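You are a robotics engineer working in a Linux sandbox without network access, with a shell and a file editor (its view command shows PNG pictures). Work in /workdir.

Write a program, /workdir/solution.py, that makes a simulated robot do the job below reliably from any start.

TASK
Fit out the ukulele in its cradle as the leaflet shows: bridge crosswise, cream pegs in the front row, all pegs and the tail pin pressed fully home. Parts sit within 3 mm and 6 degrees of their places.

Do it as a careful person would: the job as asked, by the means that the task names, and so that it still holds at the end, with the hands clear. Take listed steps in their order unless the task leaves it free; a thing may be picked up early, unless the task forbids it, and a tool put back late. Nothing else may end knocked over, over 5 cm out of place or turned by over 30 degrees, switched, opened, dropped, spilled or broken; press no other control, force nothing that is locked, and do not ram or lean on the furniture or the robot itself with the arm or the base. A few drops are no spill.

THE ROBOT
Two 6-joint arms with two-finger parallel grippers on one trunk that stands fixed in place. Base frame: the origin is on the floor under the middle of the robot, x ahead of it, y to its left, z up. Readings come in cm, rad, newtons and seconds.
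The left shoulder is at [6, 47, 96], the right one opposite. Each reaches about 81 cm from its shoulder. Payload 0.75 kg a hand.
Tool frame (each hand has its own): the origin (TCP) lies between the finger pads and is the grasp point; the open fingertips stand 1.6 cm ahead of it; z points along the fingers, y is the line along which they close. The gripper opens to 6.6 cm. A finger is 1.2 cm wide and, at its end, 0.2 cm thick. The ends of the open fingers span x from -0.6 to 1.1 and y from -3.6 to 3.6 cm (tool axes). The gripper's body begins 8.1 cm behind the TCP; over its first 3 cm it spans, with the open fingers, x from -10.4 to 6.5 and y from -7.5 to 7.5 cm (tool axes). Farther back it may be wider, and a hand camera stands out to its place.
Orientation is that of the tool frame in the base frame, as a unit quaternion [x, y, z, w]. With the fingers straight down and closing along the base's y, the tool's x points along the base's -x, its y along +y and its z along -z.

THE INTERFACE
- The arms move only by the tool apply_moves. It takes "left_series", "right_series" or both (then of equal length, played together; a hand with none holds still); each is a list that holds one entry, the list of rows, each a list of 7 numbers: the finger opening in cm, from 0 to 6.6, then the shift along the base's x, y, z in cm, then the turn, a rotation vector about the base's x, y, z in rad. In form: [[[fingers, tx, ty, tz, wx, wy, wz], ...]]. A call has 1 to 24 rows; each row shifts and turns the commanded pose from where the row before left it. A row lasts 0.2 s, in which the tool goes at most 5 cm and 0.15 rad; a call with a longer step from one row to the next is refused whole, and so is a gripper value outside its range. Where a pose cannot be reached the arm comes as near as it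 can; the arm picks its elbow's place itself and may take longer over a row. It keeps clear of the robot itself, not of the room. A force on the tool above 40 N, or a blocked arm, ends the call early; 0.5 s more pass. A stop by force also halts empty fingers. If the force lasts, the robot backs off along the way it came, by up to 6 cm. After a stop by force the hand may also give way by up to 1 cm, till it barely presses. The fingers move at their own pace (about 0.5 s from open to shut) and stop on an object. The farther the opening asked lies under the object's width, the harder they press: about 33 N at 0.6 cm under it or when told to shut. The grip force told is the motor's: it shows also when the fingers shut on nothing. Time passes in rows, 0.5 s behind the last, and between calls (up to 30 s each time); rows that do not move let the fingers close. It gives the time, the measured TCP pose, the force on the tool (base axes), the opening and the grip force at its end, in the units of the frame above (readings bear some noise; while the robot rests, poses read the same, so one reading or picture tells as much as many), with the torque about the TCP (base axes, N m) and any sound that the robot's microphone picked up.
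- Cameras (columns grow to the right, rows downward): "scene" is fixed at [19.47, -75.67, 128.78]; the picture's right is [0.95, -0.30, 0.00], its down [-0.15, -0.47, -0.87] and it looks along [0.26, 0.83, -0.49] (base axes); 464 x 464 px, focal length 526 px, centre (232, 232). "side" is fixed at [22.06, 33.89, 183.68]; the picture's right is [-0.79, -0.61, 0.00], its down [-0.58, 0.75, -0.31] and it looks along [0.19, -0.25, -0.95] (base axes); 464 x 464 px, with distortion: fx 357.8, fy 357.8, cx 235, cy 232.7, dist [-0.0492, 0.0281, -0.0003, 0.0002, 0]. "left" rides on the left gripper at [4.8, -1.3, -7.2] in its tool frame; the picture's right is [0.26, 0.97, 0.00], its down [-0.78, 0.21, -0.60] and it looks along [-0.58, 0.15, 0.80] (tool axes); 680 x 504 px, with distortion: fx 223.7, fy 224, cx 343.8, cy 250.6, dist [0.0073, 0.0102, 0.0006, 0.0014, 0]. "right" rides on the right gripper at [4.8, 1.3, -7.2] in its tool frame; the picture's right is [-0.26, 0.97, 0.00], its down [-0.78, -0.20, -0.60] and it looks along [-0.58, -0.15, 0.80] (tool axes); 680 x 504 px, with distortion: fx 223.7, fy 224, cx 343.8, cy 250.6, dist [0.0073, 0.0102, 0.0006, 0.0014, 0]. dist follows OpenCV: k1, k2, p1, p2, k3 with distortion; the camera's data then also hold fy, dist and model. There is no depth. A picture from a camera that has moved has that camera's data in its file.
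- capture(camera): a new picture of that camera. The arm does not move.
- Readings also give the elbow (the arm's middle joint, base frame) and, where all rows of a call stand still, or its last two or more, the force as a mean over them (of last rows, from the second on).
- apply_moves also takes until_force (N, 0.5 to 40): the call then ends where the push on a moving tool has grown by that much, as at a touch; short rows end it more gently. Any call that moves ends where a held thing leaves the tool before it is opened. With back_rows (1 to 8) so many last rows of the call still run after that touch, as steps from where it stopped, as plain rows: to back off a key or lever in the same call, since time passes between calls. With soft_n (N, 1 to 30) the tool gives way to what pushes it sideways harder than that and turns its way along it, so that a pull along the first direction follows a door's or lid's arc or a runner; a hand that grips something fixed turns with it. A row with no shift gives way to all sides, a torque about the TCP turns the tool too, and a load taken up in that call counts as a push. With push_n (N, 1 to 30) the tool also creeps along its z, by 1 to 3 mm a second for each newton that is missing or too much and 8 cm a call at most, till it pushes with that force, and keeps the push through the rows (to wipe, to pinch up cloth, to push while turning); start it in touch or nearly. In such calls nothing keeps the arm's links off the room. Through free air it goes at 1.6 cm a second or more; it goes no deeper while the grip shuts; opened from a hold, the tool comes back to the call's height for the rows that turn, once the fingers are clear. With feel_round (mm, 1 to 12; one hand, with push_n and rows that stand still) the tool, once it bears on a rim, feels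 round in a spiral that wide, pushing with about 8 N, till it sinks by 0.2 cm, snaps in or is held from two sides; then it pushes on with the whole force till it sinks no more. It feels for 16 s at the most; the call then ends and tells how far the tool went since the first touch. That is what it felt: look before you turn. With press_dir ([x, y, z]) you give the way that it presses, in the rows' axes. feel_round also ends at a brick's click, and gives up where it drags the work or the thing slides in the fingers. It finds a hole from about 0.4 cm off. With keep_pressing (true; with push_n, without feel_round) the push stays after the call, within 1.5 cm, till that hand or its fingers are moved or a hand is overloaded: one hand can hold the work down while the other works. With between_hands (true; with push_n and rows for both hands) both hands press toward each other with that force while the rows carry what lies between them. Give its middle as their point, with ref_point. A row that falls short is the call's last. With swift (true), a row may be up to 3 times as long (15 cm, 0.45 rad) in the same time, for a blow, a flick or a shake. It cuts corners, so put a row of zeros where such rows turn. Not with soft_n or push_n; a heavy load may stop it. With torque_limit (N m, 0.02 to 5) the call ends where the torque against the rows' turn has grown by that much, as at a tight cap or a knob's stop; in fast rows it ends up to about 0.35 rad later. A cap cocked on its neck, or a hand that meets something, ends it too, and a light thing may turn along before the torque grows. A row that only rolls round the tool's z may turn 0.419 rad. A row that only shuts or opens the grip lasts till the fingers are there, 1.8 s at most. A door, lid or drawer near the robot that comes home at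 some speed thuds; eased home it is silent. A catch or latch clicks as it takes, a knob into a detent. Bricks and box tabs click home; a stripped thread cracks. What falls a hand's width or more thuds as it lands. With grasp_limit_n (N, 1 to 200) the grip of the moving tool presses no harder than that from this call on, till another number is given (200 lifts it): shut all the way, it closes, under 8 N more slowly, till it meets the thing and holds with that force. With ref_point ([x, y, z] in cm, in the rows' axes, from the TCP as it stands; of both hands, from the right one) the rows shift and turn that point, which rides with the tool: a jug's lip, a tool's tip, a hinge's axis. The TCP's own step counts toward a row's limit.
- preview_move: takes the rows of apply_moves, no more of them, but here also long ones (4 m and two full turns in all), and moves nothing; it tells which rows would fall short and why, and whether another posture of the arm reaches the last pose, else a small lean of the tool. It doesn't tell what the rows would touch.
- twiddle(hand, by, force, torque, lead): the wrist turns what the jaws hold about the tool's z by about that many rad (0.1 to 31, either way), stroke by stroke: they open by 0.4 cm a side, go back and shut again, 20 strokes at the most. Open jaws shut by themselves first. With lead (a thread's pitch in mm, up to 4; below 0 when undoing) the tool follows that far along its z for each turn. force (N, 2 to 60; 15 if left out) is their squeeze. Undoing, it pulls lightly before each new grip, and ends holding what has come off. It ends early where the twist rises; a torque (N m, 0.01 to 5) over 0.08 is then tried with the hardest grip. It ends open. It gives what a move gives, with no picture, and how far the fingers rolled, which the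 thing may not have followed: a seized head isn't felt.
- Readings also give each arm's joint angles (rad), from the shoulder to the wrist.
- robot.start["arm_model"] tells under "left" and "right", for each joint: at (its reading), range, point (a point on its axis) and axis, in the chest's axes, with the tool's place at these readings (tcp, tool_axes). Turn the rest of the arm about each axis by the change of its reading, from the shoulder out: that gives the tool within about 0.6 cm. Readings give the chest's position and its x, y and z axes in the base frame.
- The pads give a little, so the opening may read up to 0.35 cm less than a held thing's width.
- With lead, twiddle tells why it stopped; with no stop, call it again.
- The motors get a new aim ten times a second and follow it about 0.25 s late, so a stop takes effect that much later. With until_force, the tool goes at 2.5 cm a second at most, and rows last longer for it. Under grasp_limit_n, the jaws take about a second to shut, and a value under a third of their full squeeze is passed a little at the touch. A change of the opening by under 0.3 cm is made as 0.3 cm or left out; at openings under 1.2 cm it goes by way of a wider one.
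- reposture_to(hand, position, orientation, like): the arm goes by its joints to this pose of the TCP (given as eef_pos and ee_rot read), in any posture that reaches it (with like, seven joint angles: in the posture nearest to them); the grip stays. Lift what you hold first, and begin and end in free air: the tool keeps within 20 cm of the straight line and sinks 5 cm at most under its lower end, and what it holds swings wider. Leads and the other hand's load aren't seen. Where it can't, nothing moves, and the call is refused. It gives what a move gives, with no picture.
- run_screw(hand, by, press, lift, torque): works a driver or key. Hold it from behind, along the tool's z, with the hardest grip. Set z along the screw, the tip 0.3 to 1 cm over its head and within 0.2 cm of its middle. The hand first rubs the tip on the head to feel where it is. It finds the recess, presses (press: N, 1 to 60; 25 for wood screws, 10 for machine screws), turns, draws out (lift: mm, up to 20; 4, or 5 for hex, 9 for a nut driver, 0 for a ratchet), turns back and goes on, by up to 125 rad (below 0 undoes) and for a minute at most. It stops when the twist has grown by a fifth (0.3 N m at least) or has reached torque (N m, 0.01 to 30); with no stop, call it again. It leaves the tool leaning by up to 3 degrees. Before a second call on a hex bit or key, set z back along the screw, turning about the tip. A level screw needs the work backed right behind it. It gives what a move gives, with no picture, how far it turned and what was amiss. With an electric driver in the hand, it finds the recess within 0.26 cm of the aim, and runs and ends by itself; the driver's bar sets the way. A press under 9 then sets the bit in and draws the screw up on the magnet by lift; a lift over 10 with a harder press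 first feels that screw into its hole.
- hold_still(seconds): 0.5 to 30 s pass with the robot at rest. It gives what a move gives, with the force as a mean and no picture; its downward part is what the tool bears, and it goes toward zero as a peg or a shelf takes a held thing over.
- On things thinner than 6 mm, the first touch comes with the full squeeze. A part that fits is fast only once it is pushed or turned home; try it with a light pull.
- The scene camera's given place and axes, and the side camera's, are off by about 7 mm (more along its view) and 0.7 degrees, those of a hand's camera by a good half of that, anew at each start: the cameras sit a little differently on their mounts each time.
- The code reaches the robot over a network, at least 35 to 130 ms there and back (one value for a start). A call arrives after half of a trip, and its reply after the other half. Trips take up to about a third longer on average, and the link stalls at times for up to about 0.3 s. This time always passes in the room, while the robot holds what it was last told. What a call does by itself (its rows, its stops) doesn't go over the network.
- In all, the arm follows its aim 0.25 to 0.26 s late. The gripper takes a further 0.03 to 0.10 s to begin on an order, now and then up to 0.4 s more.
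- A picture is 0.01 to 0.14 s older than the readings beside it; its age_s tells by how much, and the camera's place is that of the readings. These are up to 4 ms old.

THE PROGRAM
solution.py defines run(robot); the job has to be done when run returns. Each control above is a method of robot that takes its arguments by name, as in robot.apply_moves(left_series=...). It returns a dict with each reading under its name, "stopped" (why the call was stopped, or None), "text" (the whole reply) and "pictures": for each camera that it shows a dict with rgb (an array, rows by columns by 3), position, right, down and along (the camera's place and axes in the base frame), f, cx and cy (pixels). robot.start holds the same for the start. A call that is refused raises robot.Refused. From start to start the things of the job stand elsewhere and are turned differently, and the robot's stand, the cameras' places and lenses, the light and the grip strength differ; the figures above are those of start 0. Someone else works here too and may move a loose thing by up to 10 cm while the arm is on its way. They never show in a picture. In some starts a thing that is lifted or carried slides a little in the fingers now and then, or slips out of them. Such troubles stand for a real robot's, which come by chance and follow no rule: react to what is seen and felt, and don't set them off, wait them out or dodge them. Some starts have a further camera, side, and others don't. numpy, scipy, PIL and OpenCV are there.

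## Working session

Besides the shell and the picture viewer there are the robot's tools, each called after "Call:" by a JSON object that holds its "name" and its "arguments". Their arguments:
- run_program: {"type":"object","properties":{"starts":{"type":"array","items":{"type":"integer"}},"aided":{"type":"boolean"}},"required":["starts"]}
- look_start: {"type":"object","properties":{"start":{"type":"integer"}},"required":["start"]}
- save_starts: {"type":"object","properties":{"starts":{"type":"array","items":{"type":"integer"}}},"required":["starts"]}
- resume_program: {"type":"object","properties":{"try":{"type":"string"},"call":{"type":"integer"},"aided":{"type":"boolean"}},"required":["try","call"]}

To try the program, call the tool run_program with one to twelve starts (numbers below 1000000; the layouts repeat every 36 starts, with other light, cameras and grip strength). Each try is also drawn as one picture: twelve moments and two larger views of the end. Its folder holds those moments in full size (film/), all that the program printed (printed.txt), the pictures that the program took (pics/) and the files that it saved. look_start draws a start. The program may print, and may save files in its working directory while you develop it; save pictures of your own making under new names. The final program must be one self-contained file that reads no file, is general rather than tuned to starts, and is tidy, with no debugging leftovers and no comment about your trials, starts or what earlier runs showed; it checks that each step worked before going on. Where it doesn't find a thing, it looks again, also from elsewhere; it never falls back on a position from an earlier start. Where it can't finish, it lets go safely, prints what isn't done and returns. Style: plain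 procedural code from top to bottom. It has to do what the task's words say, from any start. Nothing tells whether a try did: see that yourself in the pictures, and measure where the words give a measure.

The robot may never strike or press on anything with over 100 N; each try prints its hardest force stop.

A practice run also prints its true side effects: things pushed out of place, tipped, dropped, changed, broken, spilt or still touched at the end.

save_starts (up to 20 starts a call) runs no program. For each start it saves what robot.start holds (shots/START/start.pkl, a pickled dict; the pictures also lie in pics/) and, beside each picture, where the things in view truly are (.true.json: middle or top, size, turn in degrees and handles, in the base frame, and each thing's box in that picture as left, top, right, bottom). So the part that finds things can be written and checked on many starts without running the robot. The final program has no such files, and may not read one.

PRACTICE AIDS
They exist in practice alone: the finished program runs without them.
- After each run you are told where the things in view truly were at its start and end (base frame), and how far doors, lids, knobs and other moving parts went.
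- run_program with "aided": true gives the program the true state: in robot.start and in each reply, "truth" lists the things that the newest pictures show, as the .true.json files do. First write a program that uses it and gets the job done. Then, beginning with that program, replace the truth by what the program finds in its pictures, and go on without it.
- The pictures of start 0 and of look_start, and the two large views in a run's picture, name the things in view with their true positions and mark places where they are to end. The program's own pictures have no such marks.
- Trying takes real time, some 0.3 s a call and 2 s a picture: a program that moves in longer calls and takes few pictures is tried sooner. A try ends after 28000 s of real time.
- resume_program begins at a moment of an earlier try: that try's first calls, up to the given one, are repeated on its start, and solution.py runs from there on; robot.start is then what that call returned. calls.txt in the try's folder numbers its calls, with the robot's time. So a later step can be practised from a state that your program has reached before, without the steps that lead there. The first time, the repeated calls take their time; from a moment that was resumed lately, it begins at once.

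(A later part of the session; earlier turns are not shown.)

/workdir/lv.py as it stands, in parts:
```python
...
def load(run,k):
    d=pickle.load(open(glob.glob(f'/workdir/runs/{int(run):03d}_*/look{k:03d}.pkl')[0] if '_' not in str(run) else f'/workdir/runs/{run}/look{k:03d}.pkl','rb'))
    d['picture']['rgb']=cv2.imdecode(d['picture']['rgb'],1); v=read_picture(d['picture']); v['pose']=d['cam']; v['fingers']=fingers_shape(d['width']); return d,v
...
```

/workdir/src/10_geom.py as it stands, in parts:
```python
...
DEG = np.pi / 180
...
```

View /workdir/v/a.png

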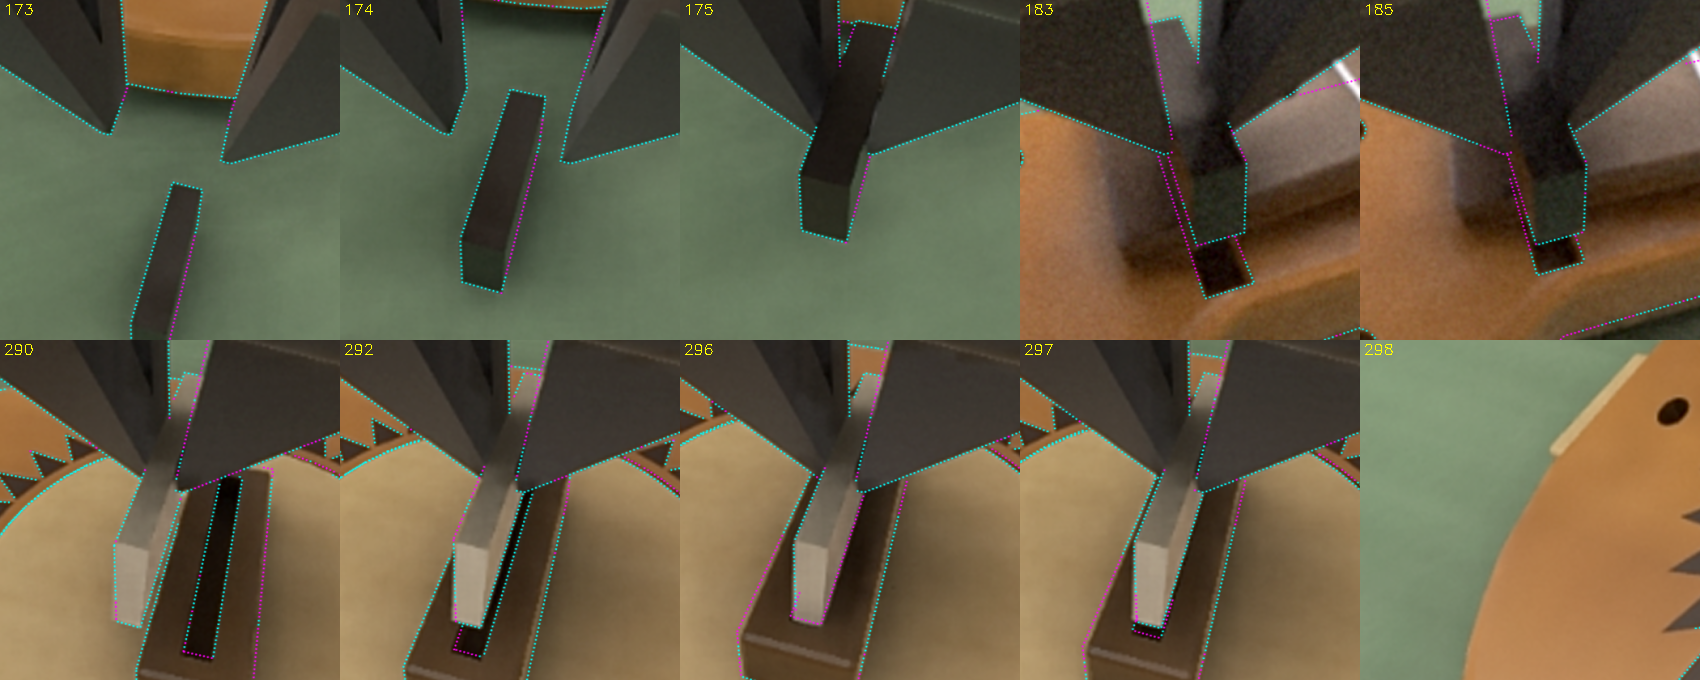

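```bash
cd /workdir; R=runs/014_start12; grep -m2 "^354 call 1269\|^357 call 1278" $R/log.txt | cut -c1-420; python3 - <<'EOF'
from eng import *
M=pickle.load(open('runs/014_start12/moves.pkl','rb'))
np.set_printoptions(precision=2)
print(M[0]['links'])
for m in M:
    if 354<=m['look']-1<=356 or 704<=m['look']-1<=707: print(m['look']-1,m['hand'],'q0',m['q0'],'end',m['path'][-1],'minq2',m['path'][:,2].min().round(2),'q',m['q'],m['ran'],(m['lags'][:,0]/DEG).round(1))
EOF
awk '$1>=696 && $1<=722' $R/m.txt | cut -c1-160 | head -40;
```

```text
354 call 1269 apply_moves {'stopped': 'stopped in row 23 (right hand): the force on the tool passed its limit at 40 N (the readings are from after the stop); the commanded pose is now the measured one', "right joints allow a turn about the tool's z of": [4.712, -1.396], 'stops so far': '26, the hardest at 50 N', 'stopped in 
357 call 1278 apply_moves {'right hand out of reach, approached as far as the arm can': 'row 11 (row 11: joint 2 at its end (1 is at the shoulder); short by 0.6 cm and 0.017 rad)', "right joints allow a turn about the tool's z of": [4.712, -1.222], 'stops so far': '28, the hardest at 50 N'}
{'shoulder': array([  6.  , -47.  ,  95.99]), 'upper': np.float64(30.58416093339819), 'rest': np.float64(1.3746729397100506), 'fore': np.float64(29.994674527322342), 'hand': np.float64(19.971064067795687), 'sense': 1.0, 'limits': array([[-3.05,  3.05],
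       [-1.82,  1.22],
       [ 0.03,  3.11],
       [-3.05,  3.05],
       [-1.83,  2.2 ],
       [-3.05,  3.05]])}
354 right q0 [ 1.    0.71  1.53 -0.77  0.91  1.9 ] end [ 0.54  1.34  0.2   0.64  1.71 -1.75] minq2 0.2 q [ 0.55  1.21  0.41  0.57  1.63 -1.65] False [ 0.1 -1.5 -0.5 -0.3  0.1  0.1]
355 right q0 [ 0.56  1.03  0.79  0.57  1.65 -1.63] end [ 0.54  1.36  0.2   0.65  1.64 -1.66] minq2 0.2 q [ 0.54  1.22  0.44  0.63  1.56 -1.72] False [ 0.1 -1.5 -0.5 -0.3  0.1  0.1]
356 right q0 [ 0.54  1.05  0.79  0.63  1.58 -1.7 ] end [ 0.54  1.36  0.2   0.64  1.64 -1.66] minq2 0.2 q [ 0.54  1.22  0.43  0.63  1.56 -1.71] False [ 0.1 -1.5 -0.5 -0.3  0.1  0.1]
704 left q0 [ 0.77  0.54  1.1  -0.16  1.24  0.44] end [ 0.88  0.74  0.76 -0.05  1.6   0.46] minq2 0.71 q [ 0.88  0.74  0.76 -0.05  1.61  0.46] True [-0.1 -1.2 -0.6  0.1  0.1 -0.2]
705 left q0 [ 0.88  0.74  0.76 -0.05  1.6   0.46] end [ 0.05 -0.23  1.96 -0.02  1.35  0.06] minq2 0.33 q [ 0.05 -0.23  1.96 -0.02  1.34  0.06] True [-0.1 -1.5 -0.1  0.  -0.3  0. ]
705 right q0 [ 0.04 -0.19  1.89  0.03  1.45  0.06] end [0.87 0.81 0.65 0.01 1.66 0.48] minq2 0.2 q [0.87 0.82 0.66 0.01 1.66 0.48] True [ 0.2 -1.  -0.7 -0.1  0.3  0.4]
706 right q0 [0.87 0.82 0.66 0.01 1.65 0.48] end [ 0.45  0.17  2.16 -0.2   0.8   1.66] minq2 0.69 q [ 0.45  0.18  2.16 -0.2   0.8   1.67] True [ 0.  -1.  -0.8 -0.   0.3  0.4]
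707 right q0 [ 0.45  0.18  2.16 -0.2   0.8   1.67] end [ 0.44  0.26  2.2  -0.23  0.69  1.7 ] minq2 2.16 q [ 0.44  0.25  2.19 -0.22  0.68  1.69] True [ 0.  -1.5 -0.4  0.1  0.1 -0.2]
696 inspect black peg 4 True proud 0.02 [-0.01, 0.01, -1.34] [-0.6, -2.0, 0.0] uku 0.64/127 bla 0.69/33
696 fit_part ===== black peg 4 True 38 calls; now 2247 t 3966.3 cpu 630.79 wall 5266.87
697 see_standing True [36.87, -31.05, 74.49] uku 0.61/101 rac 0.89/166 cre 0.00/0
698 see_standing True [36.87, -31.05, 74.49] uku 0.13/16 rac 0.93/165 cre 0.00/0
698 see_held [-16.85, -2.61, -0.35] [-0.3, 0.3, 0.0] F [-2, -1, -11] w 0.0 [0.77, -0.0, 4.22] 
698 pick cream peg 1 False right cost 0.14 w 1.6 tilt 9.63 False
705 survey 6
705 survey 0
705 survey 0
705 find cream peg 1 True [43.22, -28.17, 74.59] 82.0
706 fit_part ===== cream peg 1 False 30 calls; now 2277 t 4045.0 cpu 655.96 wall 5362.61
707 see_standing True [36.88, -36.04, 74.48] uku 0.70/128 rac 1.00/256 cre 0.60/27
708 see_standing True [36.88, -36.05, 74.49] uku 0.18/34 rac 0.99/267 cre 0.67/38
709 see_held [-16.85, -4.83, -0.57] [-1.3, 1.6, 0.0] F [-2, -3, -11] w 1.45 [0.69, -0.04, 4.56] uku 0.47/78 cre 0.39/14 cre 0.61/25
709 pick cream peg 2 True right cost 0.18 w 1.6 tilt 9.61 False
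710 see_held [-0.49, -0.06, 1.8] [-0.4, 0.9, 0.0] F [-12, -3, 1] w 1.45 [0.82, -0.01, 4.42] uku 0.75/250 cre 0.67/39 cre 0.76/44
711 see_held [-0.08, 0.02, 0.54] [-0.3, 0.1, 0.0] F [0, 2, 5] w 1.45 [0.85, -0.01, 4.34] uku 0.73/239 cre 0.71/42 cre 0.76/45
711 trim 1 [0.2, 0.05, 0.61] [-0.0, -0.4, -0.0]
711 sink 0.91 [0.09, 0.04, 0.1] [-0.1, -0.1, 0.0]
711 sink 0.55 [0.25, 0.1, 0.09] [0.0, -0.4, -0.0]
712 see_held [0.24, 0.1, 0.11] [-0.2, -0.3, 0.0] F [-12, -4, 8] w 1.45 [0.87, -0.02, 4.29] uku 0.71/251 cre 0.74/44 cre 0.80/47
713 see_held [0.42, 0.21, 0.69] [-0.0, -0.6, -0.0] F [0, 1, -8] w 1.45 [0.88, -0.02, 4.27] uku 0.77/273 cre 0.77/44 cre 0.76/46
714 see_held [0.13, 0.04, 0.7] [0.2, -0.4, -0.0] F [16, 6, -4] w 1.45 [0.9, -0.03, 4.24] uku 0.74/251 cre 0.71/42 cre 0.80/50
714 trim 3 [0.3, 0.05, 0.8] [0.3, -0.9, -0.0]
714 sink 1.11 [0.11, 0.01, 0.15] [0.2, -0.4, -0.0]
714 sink 0.6 [0.11, 0.01, 0.15] [0.2, -0.3, -0.0]
715 see_held [0.14, 0.01, 0.17] [0.1, -0.4, -0.0] F [-7, -2, 10] w 1.45 [0.9, -0.03, 4.22] uku 0.71/241 cre 0.72/41 cre 0.80/49
715 trim 6 [0.12, 0.04, 0.3] [0.3, -0.5, -0.0]
715 sink 0.6 [0.09, 0.11, 0.21] [0.5, -0.4, -0.0]
715 sink 0.67 [0.1, 0.11, 0.2] [0.5, -0.4, -0.0]
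716 see_held [0.14, 0.11, 0.2] [0.5, -0.5, -0.0] F [2, 1, 13] w 1.45 [0.91, -0.03, 4.2] uku 0.69/238 cre 0.67/39 cre 0.76/46
716 trim 2 [0.11, 0.03, 0.24] [0.3, -0.4, -0.0]
716 sink 0.55 [0.08, 0.07, 0.21] [0.5, -0.2, -0.0]
716 sink 0.67 [0.09, 0.09, 0.21] [0.5, -0.3, -0.0]
717 see_held [0.12, 0.07, 0.21] [0.5, -0.4, -0.0] F [-7, -2, 10] w 1.45 [0.92, -0.03, 4.18] uku 0.73/253 cre 0.77/45 cre 0.76/45
717 trim 4 [0.06, -0.03, 0.28] [1.0, -0.1, -0.0]
717 sink 0.59 [0.07, 0.05, 0.25] [1.2, -0.2, -0.0]
717 sink 0.71 [0.08, 0.05, 0.24] [1.1, -0.2, -0.0]
718 see_held [0.14, 0.07, 0.23] [1.1, -0.3, -0.0] F [-1, 0, 13] w 1.45 [0.93, -0.03, 4.16] uku 0.72/252 cre 0.79/47 cre 0.82/48
718 trim 1 [0.15, -0.05, 0.3] [1.0, -0.4, -0.0]
```

```bash
cd /workdir && ls -la src dev && cat src/00_head.py src/10_geom.py src/15_kinematics.py src/20_shapes.py
```

```text
dev:
total 28
drwxr-xr-x 2 agent agent 4096 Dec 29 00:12 .
drwxr-xr-x 9 agent agent 4096 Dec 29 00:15 ..
-rw-r--r-- 1 agent agent 4878 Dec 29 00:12 hooks.py
-rw-r--r-- 1 agent agent 2443 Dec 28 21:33 x1.py
-rw-r--r-- 1 agent agent 1254 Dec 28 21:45 x2.py
-rw-r--r-- 1 agent agent 1338 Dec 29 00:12 x3.py

src:
total 104
drwxr-xr-x 2 agent agent  4096 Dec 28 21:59 .
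drwxr-xr-x 9 agent agent  4096 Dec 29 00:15 ..
-rw-r--r-- 1 agent agent   193 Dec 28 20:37 00_head.py
-rw-r--r-- 1 agent agent  1932 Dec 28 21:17 10_geom.py
-rw-r--r-- 1 agent agent  2608 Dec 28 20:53 15_kinematics.py
-rw-r--r-- 1 agent agent  2966 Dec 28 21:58 20_shapes.py
-rw-r--r-- 1 agent agent 13123 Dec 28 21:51 30_vision.py
-rw-r--r-- 1 agent agent  7171 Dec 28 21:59 35_things.py
-rw-r--r-- 1 agent agent 11473 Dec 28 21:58 40_scene.py
-rw-r--r-- 1 agent agent  8540 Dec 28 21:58 50_arm.py
-rw-r--r-- 1 agent agent  5040 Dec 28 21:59 60_plan.py
-rw-r--r-- 1 agent agent  4105 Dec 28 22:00 70_survey.py
-rw-r--r-- 1 agent agent 12170 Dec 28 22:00 75_hands.py
-rw-r--r-- 1 agent agent  2446 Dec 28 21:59 80_job.py
"""Fits out the Tahitian ukulele in its cradle, in the order of the leaflet."""
import cv2
import numpy as np
from scipy.spatial import ConvexHull
from scipy.spatial.transform import Rotation

# ---------------------------------------------------------------- poses (4 x 4 matrices, cm)

UP = np.array([0.0, 0.0, 1.0])
DEG = np.pi / 180


def unit(v):
    v = np.asarray(v, float)
    return v / np.maximum(np.linalg.norm(v, axis=-1, keepdims=True), 1e-12)


def pose(place=(0, 0, 0), axes=np.eye(3)):
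    T = np.eye(4)
    T[:3, :3], T[:3, 3] = axes, place
    return T


def turn(rotvec):
    return Rotation.from_rotvec(np.reshape(rotvec, (-1, 3))).as_matrix().reshape(np.shape(rotvec) + (3,))


def spin(axis, degrees):
    return pose(axes=turn(np.eye(3)["xyz".index(axis)] * degrees * DEG))


def inv(T):
    return pose(-T[:3, :3].T @ T[:3, 3], T[:3, :3].T)


def carry(T, points):
    return np.asarray(points, float) @ T[:3, :3].T + T[:3, 3]


def shifted(T, shift):
    return pose(T[:3, 3] + shift, T[:3, :3])


def twisted(T, twist):
    """T shifted by twist[:3] and turned by twist[3:] about its own origin, in the outer axes."""
    return pose(T[:3, 3] + twist[:3], turn(twist[3:]) @ T[:3, :3])


def twist_to(A, B):
    return np.r_[B[:3, 3] - A[:3, 3], Rotation.from_matrix(B[:3, :3] @ A[:3, :3].T).as_rotvec()]


def skew(v):
    v = np.asarray(v, float)
    o = np.zeros(v.shape[:-1])
    rows = [[o, -v[..., 2], v[..., 1]], [v[..., 2], o, -v[..., 0]], [-v[..., 1], v[..., 0], o]]
    return np.stack([np.stack(r, -1) for r in rows], -2)


def spread(shift, degrees, axes=np.eye(3)):
    """Covariance of a twist from its deviations along and about the given axes."""
    A = np.kron(np.eye(2), axes)
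    return A @ np.diag(np.r_[np.ones(3) * shift, np.ones(3) * degrees * DEG] ** 2) @ A.T


def lever(cov, arm):
    """The covariance of a twist, taken about a point that lies `arm` from its pivot."""
    A = np.eye(6)
    A[:3, 3:] = -skew(arm)
    return A @ cov @ A.T


def heading(T):
    return np.arctan2(T[1, 0], T[0, 0]) / DEG


def lean(T):
    return np.arccos(np.clip(T[2, 2], -1, 1)) / DEG


# ---------------------------------------------------------------- arm kinematics

TURNING = [0, 1, 3, 4, 5, 6]
WRIST_AXES = np.array([[0.0, 0.0, 1.0], [0.0, 1.0, 0.0], [-1.0, 0.0, 0.0]])


def about(axis, angles):
    return turn(np.multiply.outer(angles, np.eye(3)[axis]))


def links_of(start, hand):
    """Lengths and joint limits of an arm, from the robot's own model."""
    model = start["arm_model"][hand]
    points, at = np.array(model["point"]), np.array(model["at"])
    upper, ahead = points[3] - points[1], np.cross(model["axis"][1], UP)
    return dict(shoulder=points[1] + start["chest position"], upper=np.linalg.norm(upper),
                rest=np.arctan2(upper[2], upper @ ahead) + at[1], fore=np.linalg.norm(points[5] - points[3]),
                hand=np.linalg.norm(model["tcp"] - points[5]), sense=model["axis"][0][2], limits=np.array(model["range"])[TURNING])


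def skeleton(links, q):
    """The tool's pose, and a point and the direction of each joint's axis."""
    s = links["sense"]
    waist = about(2, s * q[0])
    fore = waist @ about(1, q[1] + q[2] - np.pi / 2) @ about(0, s * q[3])
    hand = fore @ about(1, q[4]) @ about(0, s * q[5])
    elbow = links["shoulder"] + links["upper"] * (waist @ about(1, q[1] - links["rest"]))[:, 0]
    wrist = elbow + links["fore"] * fore[:, 0]
    points = np.array([links["shoulder"], links["shoulder"], elbow, wrist, wrist, wrist])
    axes = np.array([s * UP, waist[:, 1], waist[:, 1], s * fore[:, 0], fore[:, 1], s * hand[:, 0]])
    return pose(wrist + links["hand"] * hand[:, 0], hand @ WRIST_AXES), points, axes


def tool_at(links, q):
    return skeleton(links, q)[0]


def joints_for(links, T):
    """Joint angles, elbow up, for one tool pose or a stack of them. Out of reach the elbow comes out straight."""
    s, a, b = links["sense"], links["upper"], links["fore"]
    wrist = T[..., :3, 3] - links["hand"] * T[..., :3, 2] - links["shoulder"]
    far = np.linalg.norm(wrist, axis=-1)
    bearing, rise = np.arctan2(wrist[..., 1], wrist[..., 0]), np.arcsin(wrist[..., 2] / far)
    upper = rise + np.arccos(np.clip((a * a + far * far - b * b) / (2 * a * far), -1, 1))
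    fore = rise - np.arccos(np.clip((b * b + far * far - a * a) / (2 * b * far), -1, 1))
    M = np.swapaxes(about(2, bearing) @ about(1, -fore), -1, -2) @ T[..., :3, :3] @ WRIST_AXES.T
    shoulder = links["rest"] - upper
    return np.stack([s * bearing, shoulder, np.pi / 2 - fore - shoulder, s * np.arctan2(M[..., 1, 0], -M[..., 2, 0]),
                     np.arccos(np.clip(M[..., 0, 0], -1, 1)), s * np.arctan2(M[..., 0, 1], M[..., 0, 2])], -1)


# ---------------------------------------------------------------- shapes

# A paint is a box in (log red/green, log blue/green, log green), taken against the table's green. Glossy paints have a second box.
PAINTS = {
    "table": [[(-0.09, 0.09), (-0.12, 0.12), (-0.85, 0.45)]],
    "orange": [[(0.46, 0.72), (-0.75, -0.03), (-0.62, 0.35)]],
    "wood": [[(0.31, 0.44), (-0.32, -0.04), (-0.40, 0.55)]],
    "cream": [[(0.18, 0.33), (-0.02, 0.25), (-0.45, 0.90)]],
    "brown": [[(0.30, 0.62), (-0.35, 0.15), (-1.50, -0.35)], [(0.28, 0.45), (0.03, 0.25), (-0.80, -0.10)]],
    "black": [[(-0.15, 0.60), (-0.45, 0.45), (-4.00, -0.85)]],
    "ebony": [[(-0.15, 0.45), (-0.30, 0.50), (-4.00, -1.00)], [(0.13, 0.32), (0.08, 0.32), (-1.00, -0.25)]],
    "ink": [[(-0.10, 1.60), (-1.60, 0.45), (-4.00, -0.55)]],
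    "brass": [[(0.30, 0.85), (-2.20, -0.62), (-1.20, 0.80)]],
    "teal": [[(-0.35, 0.12), (-0.15, 0.35), (-2.50, -0.70)], [(0.05, 0.22), (0.12, 0.32), (-0.90, 0.15)]],
    "petal": [[(0.12, 0.32), (0.02, 0.30), (-0.25, 1.20)]],
    "any": [[(-9, 9), (-9, 9), (-9, 9)]],
}
PAINT = {name: k for k, name in enumerate(PAINTS)}
PAINT_BOX = np.array([[boxes[0], boxes[-1]] for boxes in PAINTS.values()], np.float32)
PAINT_SOFT = np.array([0.05, 0.08, 0.14], np.float32)


def circle(radius, x=0.0, y=0.0, n=24):
    a = np.arange(n) * 2 * np.pi / n
    return np.c_[x + radius * np.cos(a), y + radius * np.sin(a)]


def oblong(length, width, x=0.0, y=0.0):
    return np.array([[1, 1], [-1, 1], [-1, -1], [1, -1]]) * [length / 2, width / 2] + [x, y]


def at_height(outline, z):
    return np.c_[outline, np.full(len(outline), float(z))]


def solid(points, paint, weight=1.0):
    """A convex piece. Its outline in a picture is fitted with that weight."""
    points = np.asarray(points, float)
    planes = np.unique(np.round(ConvexHull(points).equations, 5), axis=0)
    middle = points.mean(0)
    return dict(points=points, planes=planes, paint=PAINT[paint], weight=weight, middle=middle,
                radius=np.linalg.norm(points - middle, axis=1).max())


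def prism(outline, z0, z1, paint, weight=1.0):
    return solid(np.r_[at_height(outline, z0), at_height(outline, z1)], paint, weight)


def lathe(profile, paint, weight=1.0, x=0.0, y=0.0):
    return solid(np.vstack([at_height(circle(r, x, y), z) for r, z in profile]), paint, weight)


def marks(outline, z, breadth, inside, outside="any", weight=1.0, wall=0, closed=True):
    """Edges that run anticlockwise round a patch of that breadth on a level face, as rows of
    start, end, inner paint, outer paint, weight, the wall below (+1: seen, -1: hidden, 0: either), and breadth."""
    a = at_height(outline, z)
    rest = np.tile([PAINT[inside], PAINT[outside], weight, wall, breadth], (len(a), 1))
    rows = np.c_[a, np.roll(a, -1, 0), rest]
    return rows if closed else rows[:-1]


def shape(solids, edges=()):
    return dict(solids=solids, marks=np.vstack([np.zeros((0, 11)), *edges]))
```

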